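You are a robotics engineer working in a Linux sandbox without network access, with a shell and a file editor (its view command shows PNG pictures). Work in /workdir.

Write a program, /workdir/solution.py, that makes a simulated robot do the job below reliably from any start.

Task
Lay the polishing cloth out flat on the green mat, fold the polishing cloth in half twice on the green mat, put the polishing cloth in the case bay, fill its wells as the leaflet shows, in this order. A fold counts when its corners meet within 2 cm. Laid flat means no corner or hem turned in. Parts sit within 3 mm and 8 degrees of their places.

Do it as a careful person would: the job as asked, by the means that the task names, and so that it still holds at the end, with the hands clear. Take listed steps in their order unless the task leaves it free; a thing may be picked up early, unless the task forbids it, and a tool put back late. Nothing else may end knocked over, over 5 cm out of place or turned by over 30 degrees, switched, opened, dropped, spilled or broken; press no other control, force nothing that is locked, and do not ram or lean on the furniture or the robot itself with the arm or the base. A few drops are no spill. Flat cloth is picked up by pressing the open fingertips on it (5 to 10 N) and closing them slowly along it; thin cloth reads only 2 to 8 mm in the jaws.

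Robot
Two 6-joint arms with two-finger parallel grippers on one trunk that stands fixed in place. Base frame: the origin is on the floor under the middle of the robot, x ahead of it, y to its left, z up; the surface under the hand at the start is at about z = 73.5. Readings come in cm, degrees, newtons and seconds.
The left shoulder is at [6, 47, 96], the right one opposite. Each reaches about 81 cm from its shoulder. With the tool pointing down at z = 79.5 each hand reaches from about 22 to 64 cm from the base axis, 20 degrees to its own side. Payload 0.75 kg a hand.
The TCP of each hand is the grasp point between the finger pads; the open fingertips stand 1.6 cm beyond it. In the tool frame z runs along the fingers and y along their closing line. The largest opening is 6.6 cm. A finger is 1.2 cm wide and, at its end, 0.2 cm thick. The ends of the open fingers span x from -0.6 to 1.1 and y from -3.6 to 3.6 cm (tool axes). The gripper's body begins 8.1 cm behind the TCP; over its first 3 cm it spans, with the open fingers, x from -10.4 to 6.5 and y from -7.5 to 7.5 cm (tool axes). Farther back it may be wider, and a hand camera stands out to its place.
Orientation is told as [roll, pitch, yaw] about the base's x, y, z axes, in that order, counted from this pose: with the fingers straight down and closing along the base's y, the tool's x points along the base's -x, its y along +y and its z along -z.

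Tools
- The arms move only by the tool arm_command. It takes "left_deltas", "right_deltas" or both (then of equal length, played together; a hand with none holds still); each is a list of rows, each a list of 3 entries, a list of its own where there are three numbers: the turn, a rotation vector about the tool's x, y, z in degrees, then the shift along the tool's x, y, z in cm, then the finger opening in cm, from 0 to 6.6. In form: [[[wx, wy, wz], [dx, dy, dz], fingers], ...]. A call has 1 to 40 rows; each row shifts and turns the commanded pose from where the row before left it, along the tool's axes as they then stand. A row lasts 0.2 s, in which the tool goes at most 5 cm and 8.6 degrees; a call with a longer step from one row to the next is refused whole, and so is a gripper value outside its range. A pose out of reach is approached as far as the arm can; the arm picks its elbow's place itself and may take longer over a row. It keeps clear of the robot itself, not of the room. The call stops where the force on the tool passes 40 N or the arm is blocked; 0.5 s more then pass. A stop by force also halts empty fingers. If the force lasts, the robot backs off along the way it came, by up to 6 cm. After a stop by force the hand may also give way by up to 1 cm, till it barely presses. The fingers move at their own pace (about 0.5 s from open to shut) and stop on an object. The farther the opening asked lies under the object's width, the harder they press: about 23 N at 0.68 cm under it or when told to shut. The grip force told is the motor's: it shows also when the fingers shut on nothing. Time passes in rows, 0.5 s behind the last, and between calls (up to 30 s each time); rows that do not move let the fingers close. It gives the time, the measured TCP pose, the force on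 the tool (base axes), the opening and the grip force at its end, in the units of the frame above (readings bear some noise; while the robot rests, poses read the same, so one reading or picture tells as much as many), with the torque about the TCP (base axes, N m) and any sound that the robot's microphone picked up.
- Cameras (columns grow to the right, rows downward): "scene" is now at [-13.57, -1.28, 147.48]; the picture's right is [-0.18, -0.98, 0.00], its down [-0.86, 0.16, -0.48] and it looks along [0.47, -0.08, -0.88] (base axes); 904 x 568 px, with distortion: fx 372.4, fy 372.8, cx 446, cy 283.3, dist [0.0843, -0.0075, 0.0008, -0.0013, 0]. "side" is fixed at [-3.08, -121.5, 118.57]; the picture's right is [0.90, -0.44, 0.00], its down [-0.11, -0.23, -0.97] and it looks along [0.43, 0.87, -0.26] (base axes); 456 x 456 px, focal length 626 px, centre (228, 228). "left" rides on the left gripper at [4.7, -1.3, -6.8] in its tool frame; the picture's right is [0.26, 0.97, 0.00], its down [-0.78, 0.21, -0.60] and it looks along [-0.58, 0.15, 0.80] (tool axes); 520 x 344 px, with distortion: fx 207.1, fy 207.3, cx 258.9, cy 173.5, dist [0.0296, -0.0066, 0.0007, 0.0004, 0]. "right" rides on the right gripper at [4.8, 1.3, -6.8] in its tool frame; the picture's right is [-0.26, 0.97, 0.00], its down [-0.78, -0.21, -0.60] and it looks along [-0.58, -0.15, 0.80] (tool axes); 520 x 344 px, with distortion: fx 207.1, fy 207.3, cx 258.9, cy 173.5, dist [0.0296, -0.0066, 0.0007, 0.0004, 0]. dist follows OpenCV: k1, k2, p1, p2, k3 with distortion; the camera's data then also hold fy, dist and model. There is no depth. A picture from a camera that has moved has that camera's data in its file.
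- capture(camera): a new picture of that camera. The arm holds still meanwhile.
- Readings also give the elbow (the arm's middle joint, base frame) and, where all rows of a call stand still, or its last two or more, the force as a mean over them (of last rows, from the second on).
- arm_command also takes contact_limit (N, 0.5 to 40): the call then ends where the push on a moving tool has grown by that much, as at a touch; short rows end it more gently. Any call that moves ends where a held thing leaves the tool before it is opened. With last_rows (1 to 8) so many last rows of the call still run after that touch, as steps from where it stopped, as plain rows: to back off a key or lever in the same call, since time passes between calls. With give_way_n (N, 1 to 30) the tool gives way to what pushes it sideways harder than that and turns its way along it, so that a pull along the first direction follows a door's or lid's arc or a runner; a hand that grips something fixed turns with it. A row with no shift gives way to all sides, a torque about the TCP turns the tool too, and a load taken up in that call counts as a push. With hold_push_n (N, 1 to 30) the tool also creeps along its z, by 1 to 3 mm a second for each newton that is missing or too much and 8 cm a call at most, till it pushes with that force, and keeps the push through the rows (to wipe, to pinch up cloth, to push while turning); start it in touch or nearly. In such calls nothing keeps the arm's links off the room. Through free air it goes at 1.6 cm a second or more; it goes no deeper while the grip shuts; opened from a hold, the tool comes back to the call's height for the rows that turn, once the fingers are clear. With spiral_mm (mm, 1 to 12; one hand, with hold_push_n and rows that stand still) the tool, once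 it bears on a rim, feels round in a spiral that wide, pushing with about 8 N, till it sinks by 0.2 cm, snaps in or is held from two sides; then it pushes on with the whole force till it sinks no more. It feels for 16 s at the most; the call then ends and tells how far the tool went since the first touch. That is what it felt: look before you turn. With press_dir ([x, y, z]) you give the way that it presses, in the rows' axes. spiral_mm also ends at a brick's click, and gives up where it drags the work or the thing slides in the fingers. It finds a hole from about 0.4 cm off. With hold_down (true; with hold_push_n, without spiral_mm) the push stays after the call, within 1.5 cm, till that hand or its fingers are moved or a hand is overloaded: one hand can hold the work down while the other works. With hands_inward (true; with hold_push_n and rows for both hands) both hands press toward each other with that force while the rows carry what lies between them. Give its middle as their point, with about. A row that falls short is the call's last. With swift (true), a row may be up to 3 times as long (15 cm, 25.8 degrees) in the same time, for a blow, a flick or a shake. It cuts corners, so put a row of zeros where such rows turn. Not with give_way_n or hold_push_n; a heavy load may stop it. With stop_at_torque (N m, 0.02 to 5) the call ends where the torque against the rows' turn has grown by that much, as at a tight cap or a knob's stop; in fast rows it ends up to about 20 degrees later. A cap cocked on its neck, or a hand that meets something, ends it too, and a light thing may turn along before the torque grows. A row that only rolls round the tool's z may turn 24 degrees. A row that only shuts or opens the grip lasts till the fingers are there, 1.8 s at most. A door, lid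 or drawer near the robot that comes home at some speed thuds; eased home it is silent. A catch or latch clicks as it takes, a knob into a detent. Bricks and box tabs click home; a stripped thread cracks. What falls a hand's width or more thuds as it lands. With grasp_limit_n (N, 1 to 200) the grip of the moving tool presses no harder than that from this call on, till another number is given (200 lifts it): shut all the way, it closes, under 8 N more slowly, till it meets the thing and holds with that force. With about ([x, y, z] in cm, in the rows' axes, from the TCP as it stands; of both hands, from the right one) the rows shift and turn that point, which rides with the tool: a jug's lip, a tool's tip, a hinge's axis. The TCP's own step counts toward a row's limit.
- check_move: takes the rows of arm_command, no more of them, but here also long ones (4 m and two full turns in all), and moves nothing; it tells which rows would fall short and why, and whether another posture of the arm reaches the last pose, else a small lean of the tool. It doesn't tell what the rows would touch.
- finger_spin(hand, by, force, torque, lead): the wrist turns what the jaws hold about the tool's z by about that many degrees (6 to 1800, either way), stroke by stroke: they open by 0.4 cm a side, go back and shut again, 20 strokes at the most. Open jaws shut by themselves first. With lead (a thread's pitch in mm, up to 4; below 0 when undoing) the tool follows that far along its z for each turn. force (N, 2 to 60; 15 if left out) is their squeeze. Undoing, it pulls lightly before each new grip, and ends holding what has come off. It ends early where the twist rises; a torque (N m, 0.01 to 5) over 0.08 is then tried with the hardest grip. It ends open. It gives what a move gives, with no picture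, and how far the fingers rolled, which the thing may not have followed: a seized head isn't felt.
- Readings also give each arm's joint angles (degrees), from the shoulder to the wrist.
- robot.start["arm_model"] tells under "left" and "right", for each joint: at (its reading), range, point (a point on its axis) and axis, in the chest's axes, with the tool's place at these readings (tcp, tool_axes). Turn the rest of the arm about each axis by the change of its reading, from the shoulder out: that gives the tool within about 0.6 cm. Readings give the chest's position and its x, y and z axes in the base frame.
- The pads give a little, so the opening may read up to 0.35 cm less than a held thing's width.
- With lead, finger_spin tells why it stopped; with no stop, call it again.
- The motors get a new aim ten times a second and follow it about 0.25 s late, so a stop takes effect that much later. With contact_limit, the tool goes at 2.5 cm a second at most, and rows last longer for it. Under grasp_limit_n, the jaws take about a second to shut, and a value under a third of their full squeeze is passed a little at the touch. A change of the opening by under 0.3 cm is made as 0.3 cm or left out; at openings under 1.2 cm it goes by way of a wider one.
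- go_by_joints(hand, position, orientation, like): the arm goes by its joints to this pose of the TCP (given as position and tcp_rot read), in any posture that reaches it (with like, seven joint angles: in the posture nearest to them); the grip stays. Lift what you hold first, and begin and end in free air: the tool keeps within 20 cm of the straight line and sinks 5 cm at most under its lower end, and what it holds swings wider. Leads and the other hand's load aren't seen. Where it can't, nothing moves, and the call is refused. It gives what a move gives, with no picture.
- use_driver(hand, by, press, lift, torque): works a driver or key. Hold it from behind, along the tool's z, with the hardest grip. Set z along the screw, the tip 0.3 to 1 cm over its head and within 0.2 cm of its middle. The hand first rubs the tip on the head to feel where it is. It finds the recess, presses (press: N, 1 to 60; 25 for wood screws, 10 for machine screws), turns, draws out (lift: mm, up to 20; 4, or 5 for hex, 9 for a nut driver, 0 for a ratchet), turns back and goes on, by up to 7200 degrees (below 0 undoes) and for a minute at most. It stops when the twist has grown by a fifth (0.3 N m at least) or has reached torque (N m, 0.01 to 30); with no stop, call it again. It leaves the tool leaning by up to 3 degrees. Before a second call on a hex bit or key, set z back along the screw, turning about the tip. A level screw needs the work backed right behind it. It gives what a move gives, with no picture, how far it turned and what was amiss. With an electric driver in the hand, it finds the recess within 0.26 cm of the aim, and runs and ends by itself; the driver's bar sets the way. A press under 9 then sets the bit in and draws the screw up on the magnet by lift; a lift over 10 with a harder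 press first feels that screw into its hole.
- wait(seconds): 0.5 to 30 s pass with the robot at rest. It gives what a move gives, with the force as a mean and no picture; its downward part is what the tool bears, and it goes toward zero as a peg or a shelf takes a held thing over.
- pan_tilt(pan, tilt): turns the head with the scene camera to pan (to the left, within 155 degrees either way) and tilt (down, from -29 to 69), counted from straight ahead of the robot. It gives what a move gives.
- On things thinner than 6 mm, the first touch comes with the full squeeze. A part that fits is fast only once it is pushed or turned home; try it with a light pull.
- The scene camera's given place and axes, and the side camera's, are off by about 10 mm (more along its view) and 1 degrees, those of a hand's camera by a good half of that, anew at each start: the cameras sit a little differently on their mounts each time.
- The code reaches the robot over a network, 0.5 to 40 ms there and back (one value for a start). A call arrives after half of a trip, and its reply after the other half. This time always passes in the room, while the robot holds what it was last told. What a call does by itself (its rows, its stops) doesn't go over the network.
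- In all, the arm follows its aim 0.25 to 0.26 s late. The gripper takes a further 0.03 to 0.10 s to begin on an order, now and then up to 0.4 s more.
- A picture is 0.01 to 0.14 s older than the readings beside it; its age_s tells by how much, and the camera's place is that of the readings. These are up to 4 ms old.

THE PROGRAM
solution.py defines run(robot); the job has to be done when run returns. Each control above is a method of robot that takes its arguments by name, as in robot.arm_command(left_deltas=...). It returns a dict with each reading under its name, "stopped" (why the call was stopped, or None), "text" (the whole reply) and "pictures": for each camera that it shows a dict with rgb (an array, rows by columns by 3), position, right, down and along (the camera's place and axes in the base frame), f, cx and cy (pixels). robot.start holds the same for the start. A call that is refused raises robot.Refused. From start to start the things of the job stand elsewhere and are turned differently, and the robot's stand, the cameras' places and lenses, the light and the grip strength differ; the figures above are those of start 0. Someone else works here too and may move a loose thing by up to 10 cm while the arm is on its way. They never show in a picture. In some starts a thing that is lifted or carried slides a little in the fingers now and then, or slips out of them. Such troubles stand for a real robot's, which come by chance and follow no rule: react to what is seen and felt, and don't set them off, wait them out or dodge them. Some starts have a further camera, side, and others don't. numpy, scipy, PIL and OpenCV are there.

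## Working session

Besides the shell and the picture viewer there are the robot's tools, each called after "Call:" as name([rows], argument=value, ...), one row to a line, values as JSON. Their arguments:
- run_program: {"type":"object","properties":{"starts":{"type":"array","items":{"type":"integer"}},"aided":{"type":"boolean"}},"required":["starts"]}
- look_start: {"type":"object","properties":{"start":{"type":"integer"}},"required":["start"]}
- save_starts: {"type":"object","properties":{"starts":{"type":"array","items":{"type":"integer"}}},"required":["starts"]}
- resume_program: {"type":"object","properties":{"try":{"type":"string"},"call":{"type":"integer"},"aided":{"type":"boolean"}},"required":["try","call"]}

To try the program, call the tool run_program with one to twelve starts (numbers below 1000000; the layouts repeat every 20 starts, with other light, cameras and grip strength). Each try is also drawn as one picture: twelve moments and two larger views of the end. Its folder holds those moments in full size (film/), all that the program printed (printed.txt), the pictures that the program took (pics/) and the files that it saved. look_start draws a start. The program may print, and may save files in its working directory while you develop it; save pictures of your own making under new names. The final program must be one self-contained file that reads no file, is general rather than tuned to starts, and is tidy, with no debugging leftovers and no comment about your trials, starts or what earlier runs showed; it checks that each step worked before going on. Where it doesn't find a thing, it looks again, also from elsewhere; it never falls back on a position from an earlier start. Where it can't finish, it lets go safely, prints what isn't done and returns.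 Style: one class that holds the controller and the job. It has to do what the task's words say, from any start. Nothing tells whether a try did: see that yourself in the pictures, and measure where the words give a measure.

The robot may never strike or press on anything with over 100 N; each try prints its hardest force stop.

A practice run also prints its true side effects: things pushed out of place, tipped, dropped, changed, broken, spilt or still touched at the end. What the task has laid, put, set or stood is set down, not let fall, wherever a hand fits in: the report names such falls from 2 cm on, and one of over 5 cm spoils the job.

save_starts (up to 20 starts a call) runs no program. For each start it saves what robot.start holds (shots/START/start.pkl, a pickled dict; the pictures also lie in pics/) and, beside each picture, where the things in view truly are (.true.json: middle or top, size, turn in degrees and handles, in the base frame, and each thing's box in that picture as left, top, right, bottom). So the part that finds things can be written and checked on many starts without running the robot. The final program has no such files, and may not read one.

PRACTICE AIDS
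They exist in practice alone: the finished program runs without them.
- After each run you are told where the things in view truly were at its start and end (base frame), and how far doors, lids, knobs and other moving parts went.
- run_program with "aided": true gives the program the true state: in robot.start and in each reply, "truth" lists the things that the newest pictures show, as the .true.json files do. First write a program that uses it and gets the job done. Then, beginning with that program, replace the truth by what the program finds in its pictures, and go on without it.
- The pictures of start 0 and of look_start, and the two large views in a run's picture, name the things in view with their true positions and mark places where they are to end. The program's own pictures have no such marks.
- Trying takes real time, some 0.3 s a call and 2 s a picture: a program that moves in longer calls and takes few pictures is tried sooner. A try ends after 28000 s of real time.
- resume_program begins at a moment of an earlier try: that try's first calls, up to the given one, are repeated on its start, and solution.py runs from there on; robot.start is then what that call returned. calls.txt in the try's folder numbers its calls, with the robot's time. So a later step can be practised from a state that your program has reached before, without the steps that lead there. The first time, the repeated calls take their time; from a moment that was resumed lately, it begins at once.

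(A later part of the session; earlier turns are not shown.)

```bash
cd /workdir && wc -l src/*.py && cat src/00_head.py src/10_arms.py
```

```text
   174 src/00_head.py
   279 src/10_arms.py
   244 src/20_cams.py
   140 src/30_cloth_sight.py
   197 src/40_cloth_hand.py
   319 src/45_flat.py
   308 src/50_fold.py
   300 src/60_parts_sight.py
   183 src/70_parts.py
    98 src/90_job.py
  2242 total
"""Lay out and fold a polishing cloth, put it in its case and fill the case's wells.

Lengths are in cm and angles in degrees, in the robot's base frame. A pose is
(point, axes) of the middle between the fingertips, where it truly is.
"""
import re
from itertools import permutations

import cv2
import numpy as np
from scipy.optimize import least_squares
from scipy.spatial.transform import Rotation

HANDS = ("left", "right")
SIDE = {"left": 1, "right": -1}
OTHER = {"left": "right", "right": "left"}
UP = np.array([0.0, 0.0, 1.0])
TOOL_DOWN = np.diag([-1.0, 1.0, -1.0])
TIP = np.array([0.4, 0.0, 1.6])     # the fingertips, from the TCP in tool axes
UPPER_ARM, FOREARM, HAND = 30.6, 30.0, 20.0
TRUNK_X = 23.5                      # near the table the hands keep this far ahead of the robot's middle
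OPEN = 6.6
BODY = np.array([                   # boxes round the gripper, in tool axes from the fingertips
    [[-3.4, -7.5, -10.1], [2.6, 7.5, -6.6]],
    [[-10.8, -2.5, -14.6], [2.6, 2.5, -9.7]],
    [[2.6, -3.5, -11.0], [6.3, 3.5, -7.9]],
    [[-4.5, -4.5, -23.0], [4.5, 4.5, -10.0]]])
BODY_CORNERS = np.array([[box[i, 0], box[j, 1], box[k, 2]] for box in BODY for i, j, k in np.ndindex(2, 2, 2)])

TABLE_Z = 73.5
MAT_Z = 73.7
TRAVEL_Z = 88.0                     # fingertips at this height clear all that stands on the table
TABLE_EDGE, TABLE_END = 24.0, 38.0  # from the mat's middle toward the robot, and to the left
MAT = 37.0                          # side of the green mat
CLOTH = 30.0                        # side of the cloth
INSET, TIP_INSET = 1.1, 0.65        # how far from its tip a corner is pinched: to drag, and to hang a hem flat
ROUNDS = 8                          # how often the cloth is laid out and folded at the most
ROLL = 33                           # how far the hands tip over as they lay the second fold down
CASE_Z = 75.7                       # top of the case's block of wells
FLOOR_Z = 73.9                      # floor of the wells and the bay
WELL_DEPTH = 1.68                   # below the chamfer
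BAY = np.array([0.0, 5.0, 0.0])     # the bay's middle, in the case's axes

# The parts in the leaflet's order. well: x, y and radius in the case's axes; grip: the fingertips' height
# over the foot; bands: (bottom, top, radius, colour) from the foot up; rings: (height, radius, half the arc)
# of the edges that the camera of the holding hand sees.
PARTS = {
    "dust blower": {
        "well": (7.2, -12.1, 1.27), "grip": 3.5,
        "bands": ((0, 3.4, 1.2, "red"), (3.4, 5.7, 1.8, "red"), (5.7, 8.8, 0.3, None))},
    "lens spray": {
        "well": (7.2, -7.1, 1.47), "grip": 3.6,
        "bands": ((0, 2.8, 1.4, None), (2.8, 6.4, 1.4, "cool"), (6.4, 8.8, 0.9, "blue")),
        "rings": ((0, 1.4, 70), (2.37, 1.41, 70), (5.0, 1.41, 60), (6.26, 0.94, 80), (8.8, 0.8, 180))},
    "dusting brush": {
        "well": (1.82, -12.1, 1.02), "grip": 2.8,
        "bands": ((0, 4.0, 0.95, "dark"), (4.0, 5.3, 0.8, None), (5.3, 7.2, 0.95, "brown")),
        "rings": ((0, 0.95, 70), (4.1, 0.8, 70), (5.3, 0.74, 70), (7.2, 0.68, 180))},
    "swab tube": {
        "well": (1.82, -7.1, 1.17), "grip": 4.2,
        "bands": ((0, 2.2, 1.1, None), (2.2, 4.9, 1.1, "dark"), (4.9, 6.5, 1.1, None), (6.5, 7.6, 1.15, "yellow")),
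        "rings": ((0, 1.1, 70), (2.53, 1.11, 70), (5.1, 1.11, 60), (6.35, 1.16, 60), (7.55, 1.17, 180))},
    "grease pot": {
        "well": (-2.58, -9.6, 1.88), "grip": 2.1,
        "bands": ((0, 2.6, 1.78, None), (2.6, 3.6, 1.85, "slate")),
        "rings": ((0, 1.8, 60), (2.6, 1.86, 60), (3.6, 1.85, 180))},
    "green filter": {
        "well": (-7.2, -12.1, 1.69), "grip": 1.9,
        "bands": ((0, 3.2, 1.6, "green"),), "rings": ((0, 1.6, 60), (3.2, 1.6, 180))},
    "red filter": {
        "well": (-7.2, -7.1, 1.69), "grip": 1.9,
        "bands": ((0, 3.2, 1.6, "red"),), "rings": ((0, 1.6, 60), (3.2, 1.6, 180))}}

BLOWER = (  # the outlines of the held dust blower's stem, bulb and nozzle, as (height, radius)
    ((0, 1.21), (0.05, 1.26), (2.5, 1.26)),
    ((2.5, 1.36), (3.2, 1.76), (4.2, 1.94), (5.2, 1.78), (5.7, 1.48), (6.2, 1.13), (7, 0.35)),
    ((7, 0.32), (8.68, 0.32), (8.8, 0.2)))
BULB, SQUEEZE = 4.4, 0.835          # the height of the bulb's middle, and how much narrower the pads make it

STEPS = ["lay the cloth flat", "fold it twice", "put it in the bay"] + ["seat the " + name for name in PARTS]


def vec(*values):
    return np.array(values, float)


def norm(v):
    return np.linalg.norm(v, axis=-1)


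def unit(v):
    return v / np.maximum(norm(v), 1e-9)[..., None]


def turn(rotvec):
    return Rotation.from_rotvec(rotvec, degrees=True).as_matrix()


def rotvec(matrix):
    return Rotation.from_matrix(matrix).as_rotvec(degrees=True)


def heading(v):
    return np.degrees(np.arctan2(v[1], v[0]))


def toward(angle):
    return vec(np.cos(np.radians(angle)), np.sin(np.radians(angle)), 0)


def wrap(angle, period=360.0):
    return (angle + period / 2) % period - period / 2


def above(value, limit, width):
    """A soft test: 0 well under the limit, 1 well over it."""
    return np.clip((value - limit) / width + 0.5, 0, 1)


def at_height(point, z):
    return vec(point[0], point[1], z)


def grid(half_x, half_y, step):
    """Level offsets round the origin."""
    x, y = np.meshgrid(*(np.arange(-half, half + step / 2, step) for half in (half_x, half_y)))
    return np.stack([x.ravel(), y.ravel(), np.zeros(x.size)], -1)


def yaw_of(axes):
    """The yaw of a tool once it is stood upright the shortest way."""
    upright = turn(unit(np.cross(axes[:, 2], -UP)) * lean_of(axes)) @ axes
    return heading(-upright[:, 0])


def lean_of(axes):
    return np.degrees(np.arccos(np.clip(-axes[2, 2], -1, 1)))


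def tool_axes(yaw, lean=0.0):
    """Fingers down, leaning forward along yaw, closing level and across it."""
    return turn(UP * yaw) @ turn(vec(0, -lean, 0)) @ TOOL_DOWN


class Job:
    """The controller and the job."""

    def __init__(self, robot):
        self.robot = robot
        self.reading = robot.start
        self.shoulder = {h: np.add(robot.start["arm_model"][h]["point"][1], robot.start["chest position"])
                         for h in HANDS}
        self.command = {h: self.read_tcp(h) for h in HANDS}
        self.opening = {h: OPEN for h in HANDS}
        self.arm_errors = {h: [] for h in HANDS}
        self.told_mount, self.mount = {}, {}
        for h in HANDS:
            camera = self.camera_of(robot.start["pictures"][h])
            point, axes = self.command[h]
            self.told_mount[h] = (axes.T @ (camera["at"] - point) - TIP, axes.T @ camera["axes"])
            self.mount[h] = self.told_mount[h]
        self.gains = {name: np.ones(3) for name in HANDS + ("scene",)}
        self.head_error, self.gaze, self.glancing = np.zeros(6), None, False
        self.mat, self.mat_axes = None, np.eye(3)
        self.grip_turn = {h: 0 for h in HANDS}
        self.grip_doubt = {h: np.inf for h in HANDS}
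        self.let_go_at, self.tried = [], []
        self.line, self.fold_heading, self.lenience = None, 0, 0
        self.held, self.lean = None, 0
        self.case, self.case_axes = None, np.eye(3)
        self.places = {}
        self.seated = []
        self.done = []

    # ------------------------------------------------------------------ arms

    def read_tcp(self, hand):
        angles = self.reading[hand + "_tcp_rot"]
        axes = Rotation.from_euler("xyz", angles, degrees=True).as_matrix() @ TOOL_DOWN
        return np.array(self.reading[hand + "_position"], float), axes

    def arm_plane(self, hand, point, axes):
        """The turn into the arm's upright plane, and a key for how near two postures are."""
        wrist = point - HAND * axes[:, 2]
        return turn(UP * heading(wrist - self.shoulder[hand])), np.r_[point, wrist]

    def arm_error(self, hand, point, axes):
        """Shift and turn from a read pose to the true one, smoothed over all sightings but the last."""
        if not self.arm_errors[hand]:
            return np.zeros(3), np.eye(3)
        plane, key = self.arm_plane(hand, point, axes)
        keys, errors = (np.array(column) for column in zip(*self.arm_errors[hand][-40:]))

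        def likeness(a):
            return 4 + np.exp(-(norm(a - keys) / 45) ** 2) + 0.05 * np.exp(-(norm(a - keys) / 20) ** 2)

        noise = np.diag([0.1] * (len(keys) - 1) + [0.001])
        error = likeness(key) @ np.linalg.solve(likeness(keys[:, None]) + noise, errors)
        return plane @ error[:3], turn(plane @ error[3:])

    def note_arm_error(self, hand, read, true):
        plane, key = self.arm_plane(hand, *read)
        error = np.r_[plane.T @ (true[0] - read[0]), plane.T @ rotvec(true[1] @ read[1].T)]
        self.arm_errors[hand].append((key, error))

    def true_pose(self, hand, point, axes):
        shift, rotation = self.arm_error(hand, point, axes)
        return point + shift, rotation @ axes

    def tcp_for(self, hand, point, axes):
        read = point, axes
        for _ in range(3):
            shift, rotation = self.arm_error(hand, *read)
            read = point - shift, rotation.T @ axes
        return read[0] - read[1] @ TIP, read[1]

    def pose(self, hand):
        """Where the fingertips are."""
        point, axes = self.read_tcp(hand)
        return self.true_pose(hand, point + axes @ TIP, axes)

    def aim(self, hand):
        """Where the fingertips are told to be."""
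        point, axes = self.command[hand]
        return self.true_pose(hand, point + axes @ TIP, axes)

    def reaches(self, hand, point, axes, margin=2.4):
        """Whether the arm gets there, margin within its limits and with the gripper's body over the table."""
        if max(point[2], MAT_Z) + (BODY_CORNERS @ axes[2]).min() < MAT_Z + 0.3:
            return False
        shift, rotation = self.arm_error(hand, point, axes)
        point, axes = point - shift, rotation.T @ axes
        wrist = point - axes @ TIP - HAND * axes[:, 2] - self.shoulder[hand]
        span, out = norm(wrist), norm(wrist[:2])
        if not 16 < span < UPPER_ARM + FOREARM - margin or (point[0] < TRUNK_X and point[2] < TABLE_Z + 9):
            return False
        rise = np.arctan2(out, wrist[2]) - np.arccos((UPPER_ARM ** 2 + span ** 2 - FOREARM ** 2)
                                                     / (2 * UPPER_ARM * span))
        elbow = UPPER_ARM * (toward(heading(wrist)) * np.sin(rise) + UP * np.cos(rise))
        forearm = unit(wrist - elbow)
        bent_down = np.cross(forearm, axes[:, 2]) @ toward(heading(wrist) + 90)
        return np.degrees(rise) < 81.3 - margin and bent_down > 0.3 and forearm @ axes[:, 2] > -0.5

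    @staticmethod
    def gripper_boxes(opening):
        fingers = np.array([[[-half, opening / 2, top], [half, opening / 2 + thick, top + 1.65]]
                            for half, thick, top in ((1.1, 0.9, -1.65), (1.6, 1.6, -3.3), (2.1, 2.3, -4.95), (2.6, 3, -6.6))])
        return np.concatenate([BODY, fingers])

    def off_gripper(self, points, pose, opening):
        """How far each of the points is from a gripper in this pose."""
        boxes, local = self.gripper_boxes(opening), (points - pose[0]) @ pose[1]
        local[:, 1] = np.abs(local[:, 1])
        return norm(np.maximum(np.maximum(boxes[:, :1] - local, local - boxes[:, 1:]), 0)).min(0)

    def clearance(self, point, axes, opening=OPEN, ignore=()):
        """How far the gripper stays from the parts and, unless it works on one of them (ignore), the case."""
        balls = [np.r_[foot + axis * z, radius] for name, (foot, axis) in self.places.items() if name not in ignore
                 for low, high, radius, _ in PARTS[name]["bands"] for z in np.linspace(low + radius / 3, high - radius / 3, 3)]
        if self.case is not None and not ignore:
            rim = [(x, y) for x in np.arange(-9, 9.1, 1.2) for y in (-5.6, 14)]
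            rim += [(x, y) for x in (-9.8, 9.8) for y in np.arange(-5, 13, 1.2)]
            balls += [np.r_[self.in_case(x, y, CASE_Z - 0.8), 1] for x, y in rim]
        if not balls:
            return np.inf
        balls = np.array(balls)
        return (self.off_gripper(balls[:, :3], (point, axes), opening) - balls[:, 3]).min()

    def hands_apart(self, left, right):
        """How far the two grippers stay from each other in these poses."""
        shares = np.stack(np.meshgrid(*[np.linspace(0, 1, 5)] * 3), -1).reshape(-1, 1, 3)
        points = (BODY[:, 0] + shares * (BODY[:, 1] - BODY[:, 0])).reshape(-1, 3)
        return min(self.off_gripper(a[0] + points @ a[1].T, b, 4).min() for a, b in ((left, right), (right, left)))

    def bearing(self, hand, point):
        return heading(point - self.shoulder[hand])

    def leaning(self, hand, point, yaw=None, wish=0):
        """Tool axes with this yaw that lean away from the shoulder as near to the wish as the reach allows; or None.

        High over the table they lean a little more, since a stretched arm reads its friction as a great force.
        """
        out = self.bearing(hand, point)

        def axes(lean):
            return turn(toward(out - 90) * lean) @ tool_axes(out if yaw is None else yaw)

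        for lean in np.r_[np.arange(wish, 85, 2), np.arange(wish - 2, -1, -2)]:
            if self.reaches(hand, point, axes(lean)):
                for _ in range(int(np.clip(point[2] - MAT_Z - 4, 0, 5))):
                    lean += 2 * (not self.reaches(hand, point, axes(lean), 5) and self.reaches(hand, point, axes(lean + 2)))
                return axes(lean)
        return None

    @staticmethod
    def rows_between(start, end, step):
        """Rows that lead the hands together from start to end; each is {hand: (TCP point, axes, opening)}."""
        turns = {h: rotvec(start[h][1].T @ end[h][1]) for h in end}
        count = max(max(norm(end[h][0] - start[h][0]) / step, norm(turns[h]) / 8.3) for h in end)
        count = max(1, int(np.ceil(count)))
        return [{h: (start[h][0] + (end[h][0] - start[h][0]) * f, start[h][1] @ turn(turns[h] * f), end[h][2]) for h in end}
                for f in np.arange(1, count + 1) / count]

    def present_row(self, hands):
        return {h: self.command[h] + (self.opening[h],) for h in hands}

    def route(self, ways, step=4.0):
        """Rows through the waypoints; each is {hand: (point, axes, opening)}, with None for no change."""
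        rows = [self.present_row([h for way in ways for h in way])]
        for way in ways:
            goal = dict(rows[-1])
            for h, (point, axes, opening) in way.items():
                pose = goal[h][:2] if point is None else self.tcp_for(h, point, axes)
                goal[h] = pose + (goal[h][2] if opening is None else opening,)
            rows += self.rows_between(rows[-1], goal, step)
        return rows[1:]

    def holds(self, hand):
        return self.opening[hand] == 0 and self.reading[hand + "_opening"] > 0.015

    def play(self, rows, **options):
        """Send the rows; False if the robot stopped on the way.

        It also stops for its own friction, and where fingertips leave cloth that they only pressed on;
        then the rows are taken up again.
        """
        holding, false_stops = list(filter(self.holds, HANDS)), 0
        while rows:
            passed = [self.present_row(rows[0])] + rows[:40]
            deltas = {h + "_deltas": [[rotvec(a[h][1].T @ b[h][1]).tolist(), (a[h][1].T @ (b[h][0] - a[h][0])).tolist(),
                                       float(b[h][2])] for a, b in zip(passed, passed[1:])] for h in rows[0]}
            lags = {h: self.command[h][0] - self.read_tcp(h)[0] for h in rows[0]}
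            self.reading = self.robot.arm_command(**deltas, **options)
            stop = self.reading["stopped"] or "".join(line for line in self.reading["text"].splitlines() if "short by" in line)
            found = re.search(r"row (\d+)", stop)
            last = min(int(found.group(1)) if found else 40, len(passed) - 1)
            for h, (point, axes, self.opening[h]) in passed[last].items():
                self.command[h] = (point, axes)
            if "now the measured one" in stop:
                self.command = {h: self.read_tcp(h) for h in HANDS}
            elif stop:
                for h in lags:
                    self.place_command(h, [row[h] for row in passed[:last + 1]], h + " hand out of reach" in stop, lags[h])
            rows = rows[last:]
            if stop:
                false_stops += 1
                harmless = "left the tool" in stop or ("passed its limit" in stop and self.way_is_free(passed[last]))
                if not harmless or false_stops > 6 or not all(map(self.holds, holding)):
                    return False
                rows = self.rows_between(self.present_row(lags), passed[last], 1.2) + rows
        return True

    def way_is_free(self, row):
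        """Whether the hands touch nothing, with this row leading through the air or up from the table."""
        poses = {h: self.pose(h) for h in HANDS}
        rises = {h: row[h][0][2] - self.read_tcp(h)[0][2] for h in row}
        return (not self.held and self.hands_apart(*poses.values()) > 1
                and all((rise > 0.5 or poses[h][0][2] + min(rise, 0) > MAT_Z + 4)
                        and self.clearance(*poses[h], self.opening[h]) > 0.5 for h, rise in rises.items()))

    def place_command(self, hand, passed, short, lag):
        """After a stop the command lies on the rows' line, as far as the tool got, unless the arm fell short."""
        point, axes = self.read_tcp(hand)
        best = np.inf
        for a, b in zip(passed, passed[1:]):
            for f in np.linspace(0, 1, 11):
                pose = (a[0] + (b[0] - a[0]) * f, a[1] @ turn(rotvec(a[1].T @ b[1]) * f))
                miss = norm(pose[0] - point) + 0.05 * norm(rotvec(pose[1].T @ axes))
                if miss < best:
                    best, self.command[hand] = miss, pose
        if best > 2.5 or short:
            self.command[hand] = (point + lag, axes)

    def move(self, hand, point, axes=None, opening=None, step=4.0, rest=0, **options):
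        axes = self.aim(hand)[1] if axes is None else axes
        ways = [{hand: (point, axes, opening)}] + [{hand: (None, None, None)}] * rest
        return self.play(self.route(ways, step), **options)

    def steer(self, goals, **options):
        """One step to {hand: (point, axes)} that also makes up for how far the hand trails."""
        way = {}
        for h, (point, axes) in goals.items():
            (at, turned), (aim, aimed) = self.pose(h), self.aim(h)
            lag, twist = aim - at, rotvec(aimed @ turned.T)
            way[h] = (point + lag / max(1, norm(lag) / 2.5), turn(twist / max(1, norm(twist) / 7)) @ axes, None)
        return self.play(self.route([way], 1.5), **options)

    def station(self, hand, point=None, axes=None):
        """A pose, by default the present aim, as (point, yaw, least lean) with the yaw as the wrist counts it."""
        if point is None:
            point, axes = self.aim(hand)
        out = self.bearing(hand, point)
        return point, out + wrap(yaw_of(axes) - out), lean_of(axes)

    def ways_along(self, stations, step=4.6):
        """Waypoints through a list of {hand: station} that lean as the reach needs; None if out of reach."""
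        ways = []
        for start, end in zip(stations, stations[1:]):
            count = int(max(max(norm(end[h][0] - start[h][0]) / step, abs(end[h][1] - start[h][1]) / 24) for h in end)) + 1
            for f in np.arange(1, count + 1) / count:
                ways.append({})
                for h in end:
                    point, yaw, least = (u + (v - u) * f for u, v in zip(start[h], end[h]))
                    ways[-1][h] = (point, self.leaning(h, point, yaw, least), None)
                    if ways[-1][h][1] is None:
                        return None
        return ways

    def room_along(self, stations):
        """The least clearance on the way through these stations; far below zero if they are out of reach."""
        ways = self.ways_along(stations[:1] + stations)
        return -99 if ways is None else min(self.clearance(*way[h][:2], 3) for way in ways for h in way)

    def carry(self, stations, step=2.5, **options):
        """Take the hands together from where they are through a list of {hand: station}."""
        ways = self.ways_along([{h: self.station(h) for h in stations[0]}] + stations, step)
        return ways is not None and self.play(self.route(ways, 4.95), **options)

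    def approach(self, poses, opening):
        """Go over everything on the table to {hand: (point, axes)}."""
        start = {h: self.station(h) for h in poses}
        end = {h: self.station(h, *poses[h]) for h in poses}
        stations = [start]
        if any(norm((end[h][0] - start[h][0])[:2]) > 6 or abs(end[h][1] - start[h][1]) > 30 for h in poses):
            stations += [{h: (at_height(p, max(p[2], TRAVEL_Z)), yaw, lean) for h, (p, yaw, lean) in place.items()}
                         for place in (start, end)]
        ways = (self.ways_along(stations) or []) + [{h: poses[h] + (None,) for h in poses}]
        ways = [{h: way[h][:2] + (opening,) for h in way} for way in ways]
        return self.play(self.route(ways + [{h: (None, None, None) for h in poses}], 4.8))

    def grip(self, openings, **options):
        """Work the fingers through {hand: openings} with the arms still."""
        count = max(len(o) for o in openings.values())
        return self.play([{h: self.command[h] + (o[min(i, len(o) - 1)],) for h, o in openings.items()}
                          for i in range(count)], **options)

    def parking(self, hand):
        return self.shoulder[hand] + vec(18, 0, 8), tool_axes(-10 * SIDE[hand])

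    def park(self, *hands):
        """Raise the hands, then draw them back beside the shoulders."""
        hands, opening = hands or HANDS, None if self.held else OPEN
        if "left" in hands and self.hands_apart(*map(self.pose, HANDS)) < 5:
            self.move("left", self.aim("left")[0] + vec(0, 12, 3))
        if not self.approach({h: self.parking(h) for h in hands}, opening):
            for h in 2 * hands:
                point = self.pose(h)[0]
                self.move(h, point + UP * 2 - toward(self.bearing(h, point)) * 6 * (point[2] > TABLE_Z + 1.5))
                self.approach({h: self.parking(h)}, opening)
        for h in hands:
            if norm(self.pose(h)[0] - self.aim(h)[0]) > 2:
                self.command[h] = self.read_tcp(h)
                self.approach({h: self.parking(h)}, opening)
```

```bash
cd /workdir && cat src/40_cloth_hand.py src/90_job.py
```

```text
    # ----------------------------------------------------- handling the cloth

    def surface(self, point):
        if np.abs((point - self.bay()) @ self.case_axes)[:2].max() < 10:
            return FLOOR_Z
        return MAT_Z if np.abs((point - self.mat) @ self.mat_axes)[:2].max() < MAT / 2 else TABLE_Z

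    def corner_spot(self, hand, corner, inset, skew=0):
        """Where and how to pinch a corner with level fingertips, best across its middle line; or None."""
        point = corner["tip"] + toward(corner["yaw"]) * inset
        point = at_height(point, self.surface(point))
        x, y, _ = (corner["tip"] - self.mat) @ self.mat_axes
        if x < 0.7 - TABLE_EDGE or y > TABLE_END - 0.7:
            return None
        out = self.bearing(hand, point)
        options = []
        for change in range(-180, 180, 10):
            yaw = corner["yaw"] + skew + change
            if abs(wrap(yaw - out)) > 130:
                continue
            way = np.sign(np.cos(np.radians(yaw - out)))
            for lean in range(0, 39 if way > 0 else 31, 2):
                if self.reaches(hand, point - UP * 1.2, tool_axes(yaw, lean * way)):
                    if self.clearance(point, tool_axes(yaw, lean * way)) > 0.8:
                        options.append((lean / 2 + abs(wrap(change, 180)) + abs(wrap(yaw - out)) / 20, yaw, lean * way))
                    break
        return (point, tool_axes(*min(options)[1:])) if options else None

    def pressing_step(self, hand, point):
        """How far the command sinks for a few newtons more; the arm is softer farther out."""
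        return np.clip(0.45 * (norm((point - self.shoulder[hand])[:2]) / 50) ** 2, 0.18, 0.45)

    def press(self, points, force, rise=9):
        """Sink the fingertips from just over {hand: point} till the force has risen and reads force, friction included."""
        free = {h: self.reading[h + "_ft_force"][2] for h in points}
        steps = {h: self.pressing_step(h, points[h]) for h in points}
        sunk = dict.fromkeys(points, 0)
        while steps:
            before, way = {h: self.pose(h)[0] - points[h] for h in steps}, {}
            for h, off in before.items():
                step = steps[h] * (1.6 if off[2] > 0.9 and self.reading[h + "_ft_force"][2] - free[h] < 5 else 1)
                sunk[h] += step
                way[h] = (self.aim(h)[0] - UP * step - at_height(off, 0) * 0.6 * (off[2] > 0.6), self.aim(h)[1], None)
            self.play(self.route([way]))
            for h, off in before.items():
                read, height = self.reading[h + "_ft_force"][2], self.pose(h)[0][2] - points[h][2]
                stalled = off[2] - height < steps[h] / 2
                if read > max(force, free[h] + rise * (1 + 0.55 * (not stalled) + 0.8 * (height > 0.55))) or sunk[h] > 3.2:
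                    del steps[h]

    def touch_down(self, spots, force=11):
        """Bring the fingertips down on {hand: (point, axes)} and press them on."""
        sinking, free = dict(spots), None
        for height in (3.2, 2.4, 1.8, 1.3):
            self.steer({h: (point + UP * height, axes) for h, (point, axes) in sinking.items()})
            free = free or {h: self.reading[h + "_ft_force"][2] for h in spots}
            sinking = {h: spot for h, spot in sinking.items() if self.reading[h + "_ft_force"][2] - free[h] < 16}
            if not sinking:
                return
        self.press({h: point for h, (point, _) in sinking.items()}, force)

    def slide(self, goals):
        """Slide the pressing fingertips over the table to {hand: point}."""
        starts = {h: (self.pose(h)[0], *self.aim(h)) for h in goals}
        ways = {h: at_height(goals[h] - starts[h][0], 0) for h in goals}
        log = []
        for _ in range(30):
            rests = {h: at_height(goals[h] - self.pose(h)[0], 0) for h in goals}
            rests = {h: rest for h, rest in rests.items() if rest @ unit(ways[h]) > 0.15}
            log.append("/".join("%.1f,%.0f" % (norm(rest), self.reading[h + "_ft_force"][2]) for h, rest in rests.items()))
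            if not rests:
                break
            most = max(map(norm, rests.values()))
            share, way = np.clip(0.7, 0.3 / most, 3 / most), {}
            for h, rest in rests.items():
                start, aimed, axes = starts[h]
                gone = at_height(self.pose(h)[0] - start, 0)
                drift = gone - unit(ways[h]) * (gone @ unit(ways[h]))
                point = at_height(self.aim(h)[0] + rest * share - drift * 0.5, self.pose(h)[0][2] + aimed[2] - start[2])
                way[h] = (point, axes, None)
            if not self.play(self.route([way], 1)):
                break
        self.trace("slid " + " ".join(log), goals)

    def lift_off(self, *hands):
        """Take the sideways push off the pressing fingertips, then lift them."""
        ends = {h: (self.pose(h)[0], *self.aim(h)) for h in hands}
        self.play(self.route([{h: (at_height(end, aimed[2]), axes, None) for h, (end, aimed, axes) in ends.items()},
                              {h: (end + UP * 3.5, axes, None) for h, (end, _, axes) in ends.items()}], 0.9))

    def peek(self, tag):
        pass

    def holds_all(self):
        return all(map(self.holds, HANDS))

    def correct_touch(self, spots, tolerance):
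        """Set pressing fingertips down anew where they have missed {hand: (point, axes)}."""
        for _ in range(2):
            misses = {h: at_height(spots[h][0] - self.pose(h)[0], 0) for h in spots}
            aims = {h: self.aim(h) for h in spots if norm(misses[h]) > tolerance}
            self.trace("miss %s" % [m[:2].round(2) for m in misses.values()], [])
            if not aims:
                return
            self.play(self.route([{h: (point + misses[h] * share + UP * lift, axes, None) for h, (point, axes) in aims.items()}
                                  for share, lift in ((0, 2.6), (1, 2.6), (1, 0))], 0.7))

    def pinch(self, spots, force, tolerance=0.6):
        """Press the open fingers on {hand: (point, axes)}, shut them and lift a little; True if all hold."""
        self.touch_down(spots, force)
        self.correct_touch(spots, tolerance)
        light = {h: point for h, (point, _) in spots.items() if self.reading[h + "_ft_force"][2] < force - 1}
        self.press(light, force, 0)
        self.trace("down off %s" % [(self.pose(h)[0] - spots[h][0]).round(2) for h in spots], spots)
        self.peek("down")
        if any(norm(self.pose(h)[0] - spots[h][0]) > 3.5 for h in spots):
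            self.lift_off(*spots)
            return False
        eased = {h: (self.aim(h)[0] + UP * 0.6 * self.pressing_step(h, spots[h][0]), self.aim(h)[1], 0) for h in spots}
        if not self.play(self.route([eased, eased])):
            self.press({h: point for h, (point, _) in spots.items()}, force)
            self.grip({h: [0, 0] for h in spots})
        self.play(self.route([{h: (point + UP * 2.6, axes, 0) for h, (point, axes) in spots.items()}], 0.8))
        self.grip({h: [0] for h in spots})
        self.trace("pinch", spots)
        self.peek("up")
        return all(map(self.holds, spots))

    def corner_spots(self, corners, inset, skew=0):
        """Spots for pinching {hand: corner} with the grippers clear of each other, or None."""
        spots = {h: self.corner_spot(h, corner, inset, skew) for h, corner in corners.items()}
        if None in spots.values():
            return None
        return spots if self.hands_apart(*(spots.get(h, self.pose(h)) for h in HANDS)) > 2 else None

    def take_corners(self, corners, inset=INSET):
        """Pinch {hand: corner} and lift them a little; False if one cannot be had.

        Close to its tip a pinch takes all layers of a corner, farther in only the top one.
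        """
        self.tried = self.tried[-6:] + [c["tip"] for c in corners.values()]
        doubts = {h: self.own_doubt(corners[h]) for h in corners}
        for more, skew in ((0, 0), (0.3, 0), (0.5, 40), (0.8, -40)):
            spots = self.corner_spots(corners, inset + more, skew)
            if spots is None:
                return False
            self.approach({h: (point + UP * 4.5, axes) for h, (point, axes) in spots.items()}, OPEN)
            corners = {h: self.corner_from_hand(h, corners[h]) for h in corners}
            if None in corners.values():
                return False
            spots = self.corner_spots(corners, inset + more, skew) or spots
            for h in spots:
                self.grip_turn[h] = yaw_of(spots[h][1]) - corners[h]["yaw"]
                self.grip_doubt[h] = min(self.own_doubt(corners[h]), doubts[h])
            self.approach({h: (point + UP * 4, axes) for h, (point, axes) in spots.items()}, 4.6 + 2 * more)
            if self.pinch(spots, 12.5):
                return True
            corners = {h: corners[h] for h in corners if not self.holds(h)}
        return False

    def held_station(self, hand, point, inward, least=0):
        """The station at which the held corner's middle line points inward, as far as the wrist turns."""
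        yaw, out = self.station(hand)[1], self.bearing(hand, point)
        return point, np.clip(yaw + wrap(inward + self.grip_turn[hand] - yaw), out - 140, out + 140), least

    def let_go(self, *hands, opening=5.5, away=0):
        """Open the fingers, shift them by away and lift them off the cloth."""
        self.let_go_at = [(self.pose(h)[0], self.grip_doubt[h]) for h in hands if self.holds(h)]
        self.grip({h: np.minimum([2, 4, 5.5, 5.5], opening) for h in hands})
        aims = {h: self.aim(h) for h in hands}
        self.play(self.route([{h: (point + away + UP * z, axes, None) for h, (point, axes) in aims.items()}
                              for z in (0, 5.5)], 1.7))

    def put_down(self):
        """Lower whatever the hands still hold of the cloth onto the mat, and let go."""
        holding = list(filter(self.holds, HANDS))
        if any(p[2] > MAT_Z + 6 or p[0] < self.mat[0] - TABLE_EDGE + 2 for p, _ in map(self.pose, holding)):
            holding = holding[:1]
            self.grip({OTHER[holding[0]]: [3, OPEN, OPEN]})
            self.park(OTHER[holding[0]])
            self.drag(holding[0], True)
        if holding:
            self.play(self.route([{h: (at_height(self.aim(h)[0], MAT_Z + 0.5), self.aim(h)[1], None) for h in holding}], 1.5))
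            self.let_go(*holding)

    def hand_gap(self):
        return norm(self.pose("left")[0] - self.pose("right")[0])

    def draw_taut(self, stations_at, span, most, lag):
        """Part the hands till the cloth between them holds them back by lag; gives the span that it allows."""
        while span < most and self.carry([stations_at(span)], 1) and span - self.hand_gap() < lag and self.holds_all():
            span += 0.7 if span - self.hand_gap() > lag - 0.7 or 26 < span < 33 else 1.3
        return self.hand_gap() - 0.3

    def trace(self, tag, hands):
        pass

    # ---------------------------------------------------------------- the job

    def is_strip(self, sight):
        """Whether the once folded cloth has the outline that it has where its corners meet."""
        width, length = sight["sides"]
        return (435 - 7 * self.lenience < sight["area"] < 456 + 4 * self.lenience
                and width < 15.75 + self.lenience / 4 and 29 < length < 31.2)

    def is_square(self, sight):
        """Whether the twice folded cloth lies on the mat with the outline that it has where its corners meet."""
        return (abs(sight["area"] - 227) < 16 + 3 * self.lenience and sight["sides"][1] < 16.2 + self.lenience / 4
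                and self.overhang(sight) < 2)

    def is_in_bay(self, sight):
        if self.overhang(sight) < 2 or not self.survey():
            return False
        local = (sight["outline"] - self.bay()) @ self.case_axes
        self.trace("R in bay: area %.0f from %s to %s" % (sight["area"], local.min(0)[:2], local.max(0)[:2]), [])
        return sight["area"] > 120 and np.percentile(np.abs(local[:, :2]).max(1), 90) < 10.4

    def corners_meet(self):
        """Whether a close look into the bay shows one square corner at the cloth's open end, and no layer set back."""
        point = self.in_case(0, 4, FLOOR_Z + 16)
        axes = self.leaning("right", point, 60)
        if axes is None:
            return False
        self.approach({"right": (point, axes)}, OPEN)
        camera = self.look("right")
        outline = self.cloth_outline(camera, self.bay(), FLOOR_Z + 0.4)
        if outline is None:
            return False
        sight = self.sight_of(outline)
        corner = self.box_corner(sight, 45)
        step = self.layer_step(camera, sight["outline"], 90 + wrap(heading(sight["box"][1] - sight["box"][0]), 90))
        self.trace("R neat? step %.2f angle %.0f blunt %.1f sides %s" % (step, corner["angle"], corner["blunt"], np.round(sight["sides"], 1)), [])
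        self.last_camera = camera
        return step < 0.85 and corner["angle"] < 98 and corner["blunt"] < 0.8 and sight["sides"][1] < 16.5

    def attempt(self, step, *arguments):
        """Do one step with the cloth, lay down what is still held and look at the outcome."""
        step(*arguments)
        self.put_down()
        return self.see_cloth()

    def fold_and_stow(self, sight):
        """Go on from the flat cloth for as long as each step comes out right; gives the last sight of it."""
        self.fold_heading = -90
        sight = self.attempt(self.fold_once, sight)
        if sight and self.is_strip(sight):
            sight = self.attempt(self.fold_again, sight)
        for bite in (2.0, 2.4, 2.8):
            if sight and self.is_square(sight):
                sight = self.attempt(self.stow_cloth, sight, bite)
        return sight

    def do_cloth(self):
        """Lay the cloth flat, fold it twice and stow it; a fold that is amiss is opened and made anew."""
        sight = None
        for count in range(ROUNDS):
            self.lenience = count // 2
            sight = self.lay_flat(self.unfold(sight) if sight else 0)
            self.done = STEPS[:1] if sight else []
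            sight = sight and self.fold_and_stow(sight)
            if sight is None:
                return False
            if self.is_in_bay(sight):
                self.done.append(STEPS[2])
                if self.corners_meet():
                    self.done.append(STEPS[1])
                    break
        return STEPS[2] in self.done

    def fill_well(self, name):
        """Take a part to its well and see that it stands in it; what goes wrong is tried again."""
        home, crooked = None, None
        for _ in range(6):
            if not (self.survey(crooked=crooked) and name in self.places):
                continue
            home = self.places[name][0] if home is None else home
            if self.take_part(name) and self.insert_part(name):
                self.seated.append(name)
                if not self.stands_crooked(name):
                    return True
                crooked = self.seated.pop()
            elif self.held:
                self.stand_back(name, home)
        return False

    def work(self):
        self.park()
        if not (self.calibrate_head() and all(map(self.calibrate_arm, HANDS)) and self.survey()):
            return
        if not self.do_cloth():
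            return
        for name in PARTS:
            if not self.fill_well(name):
                return
```

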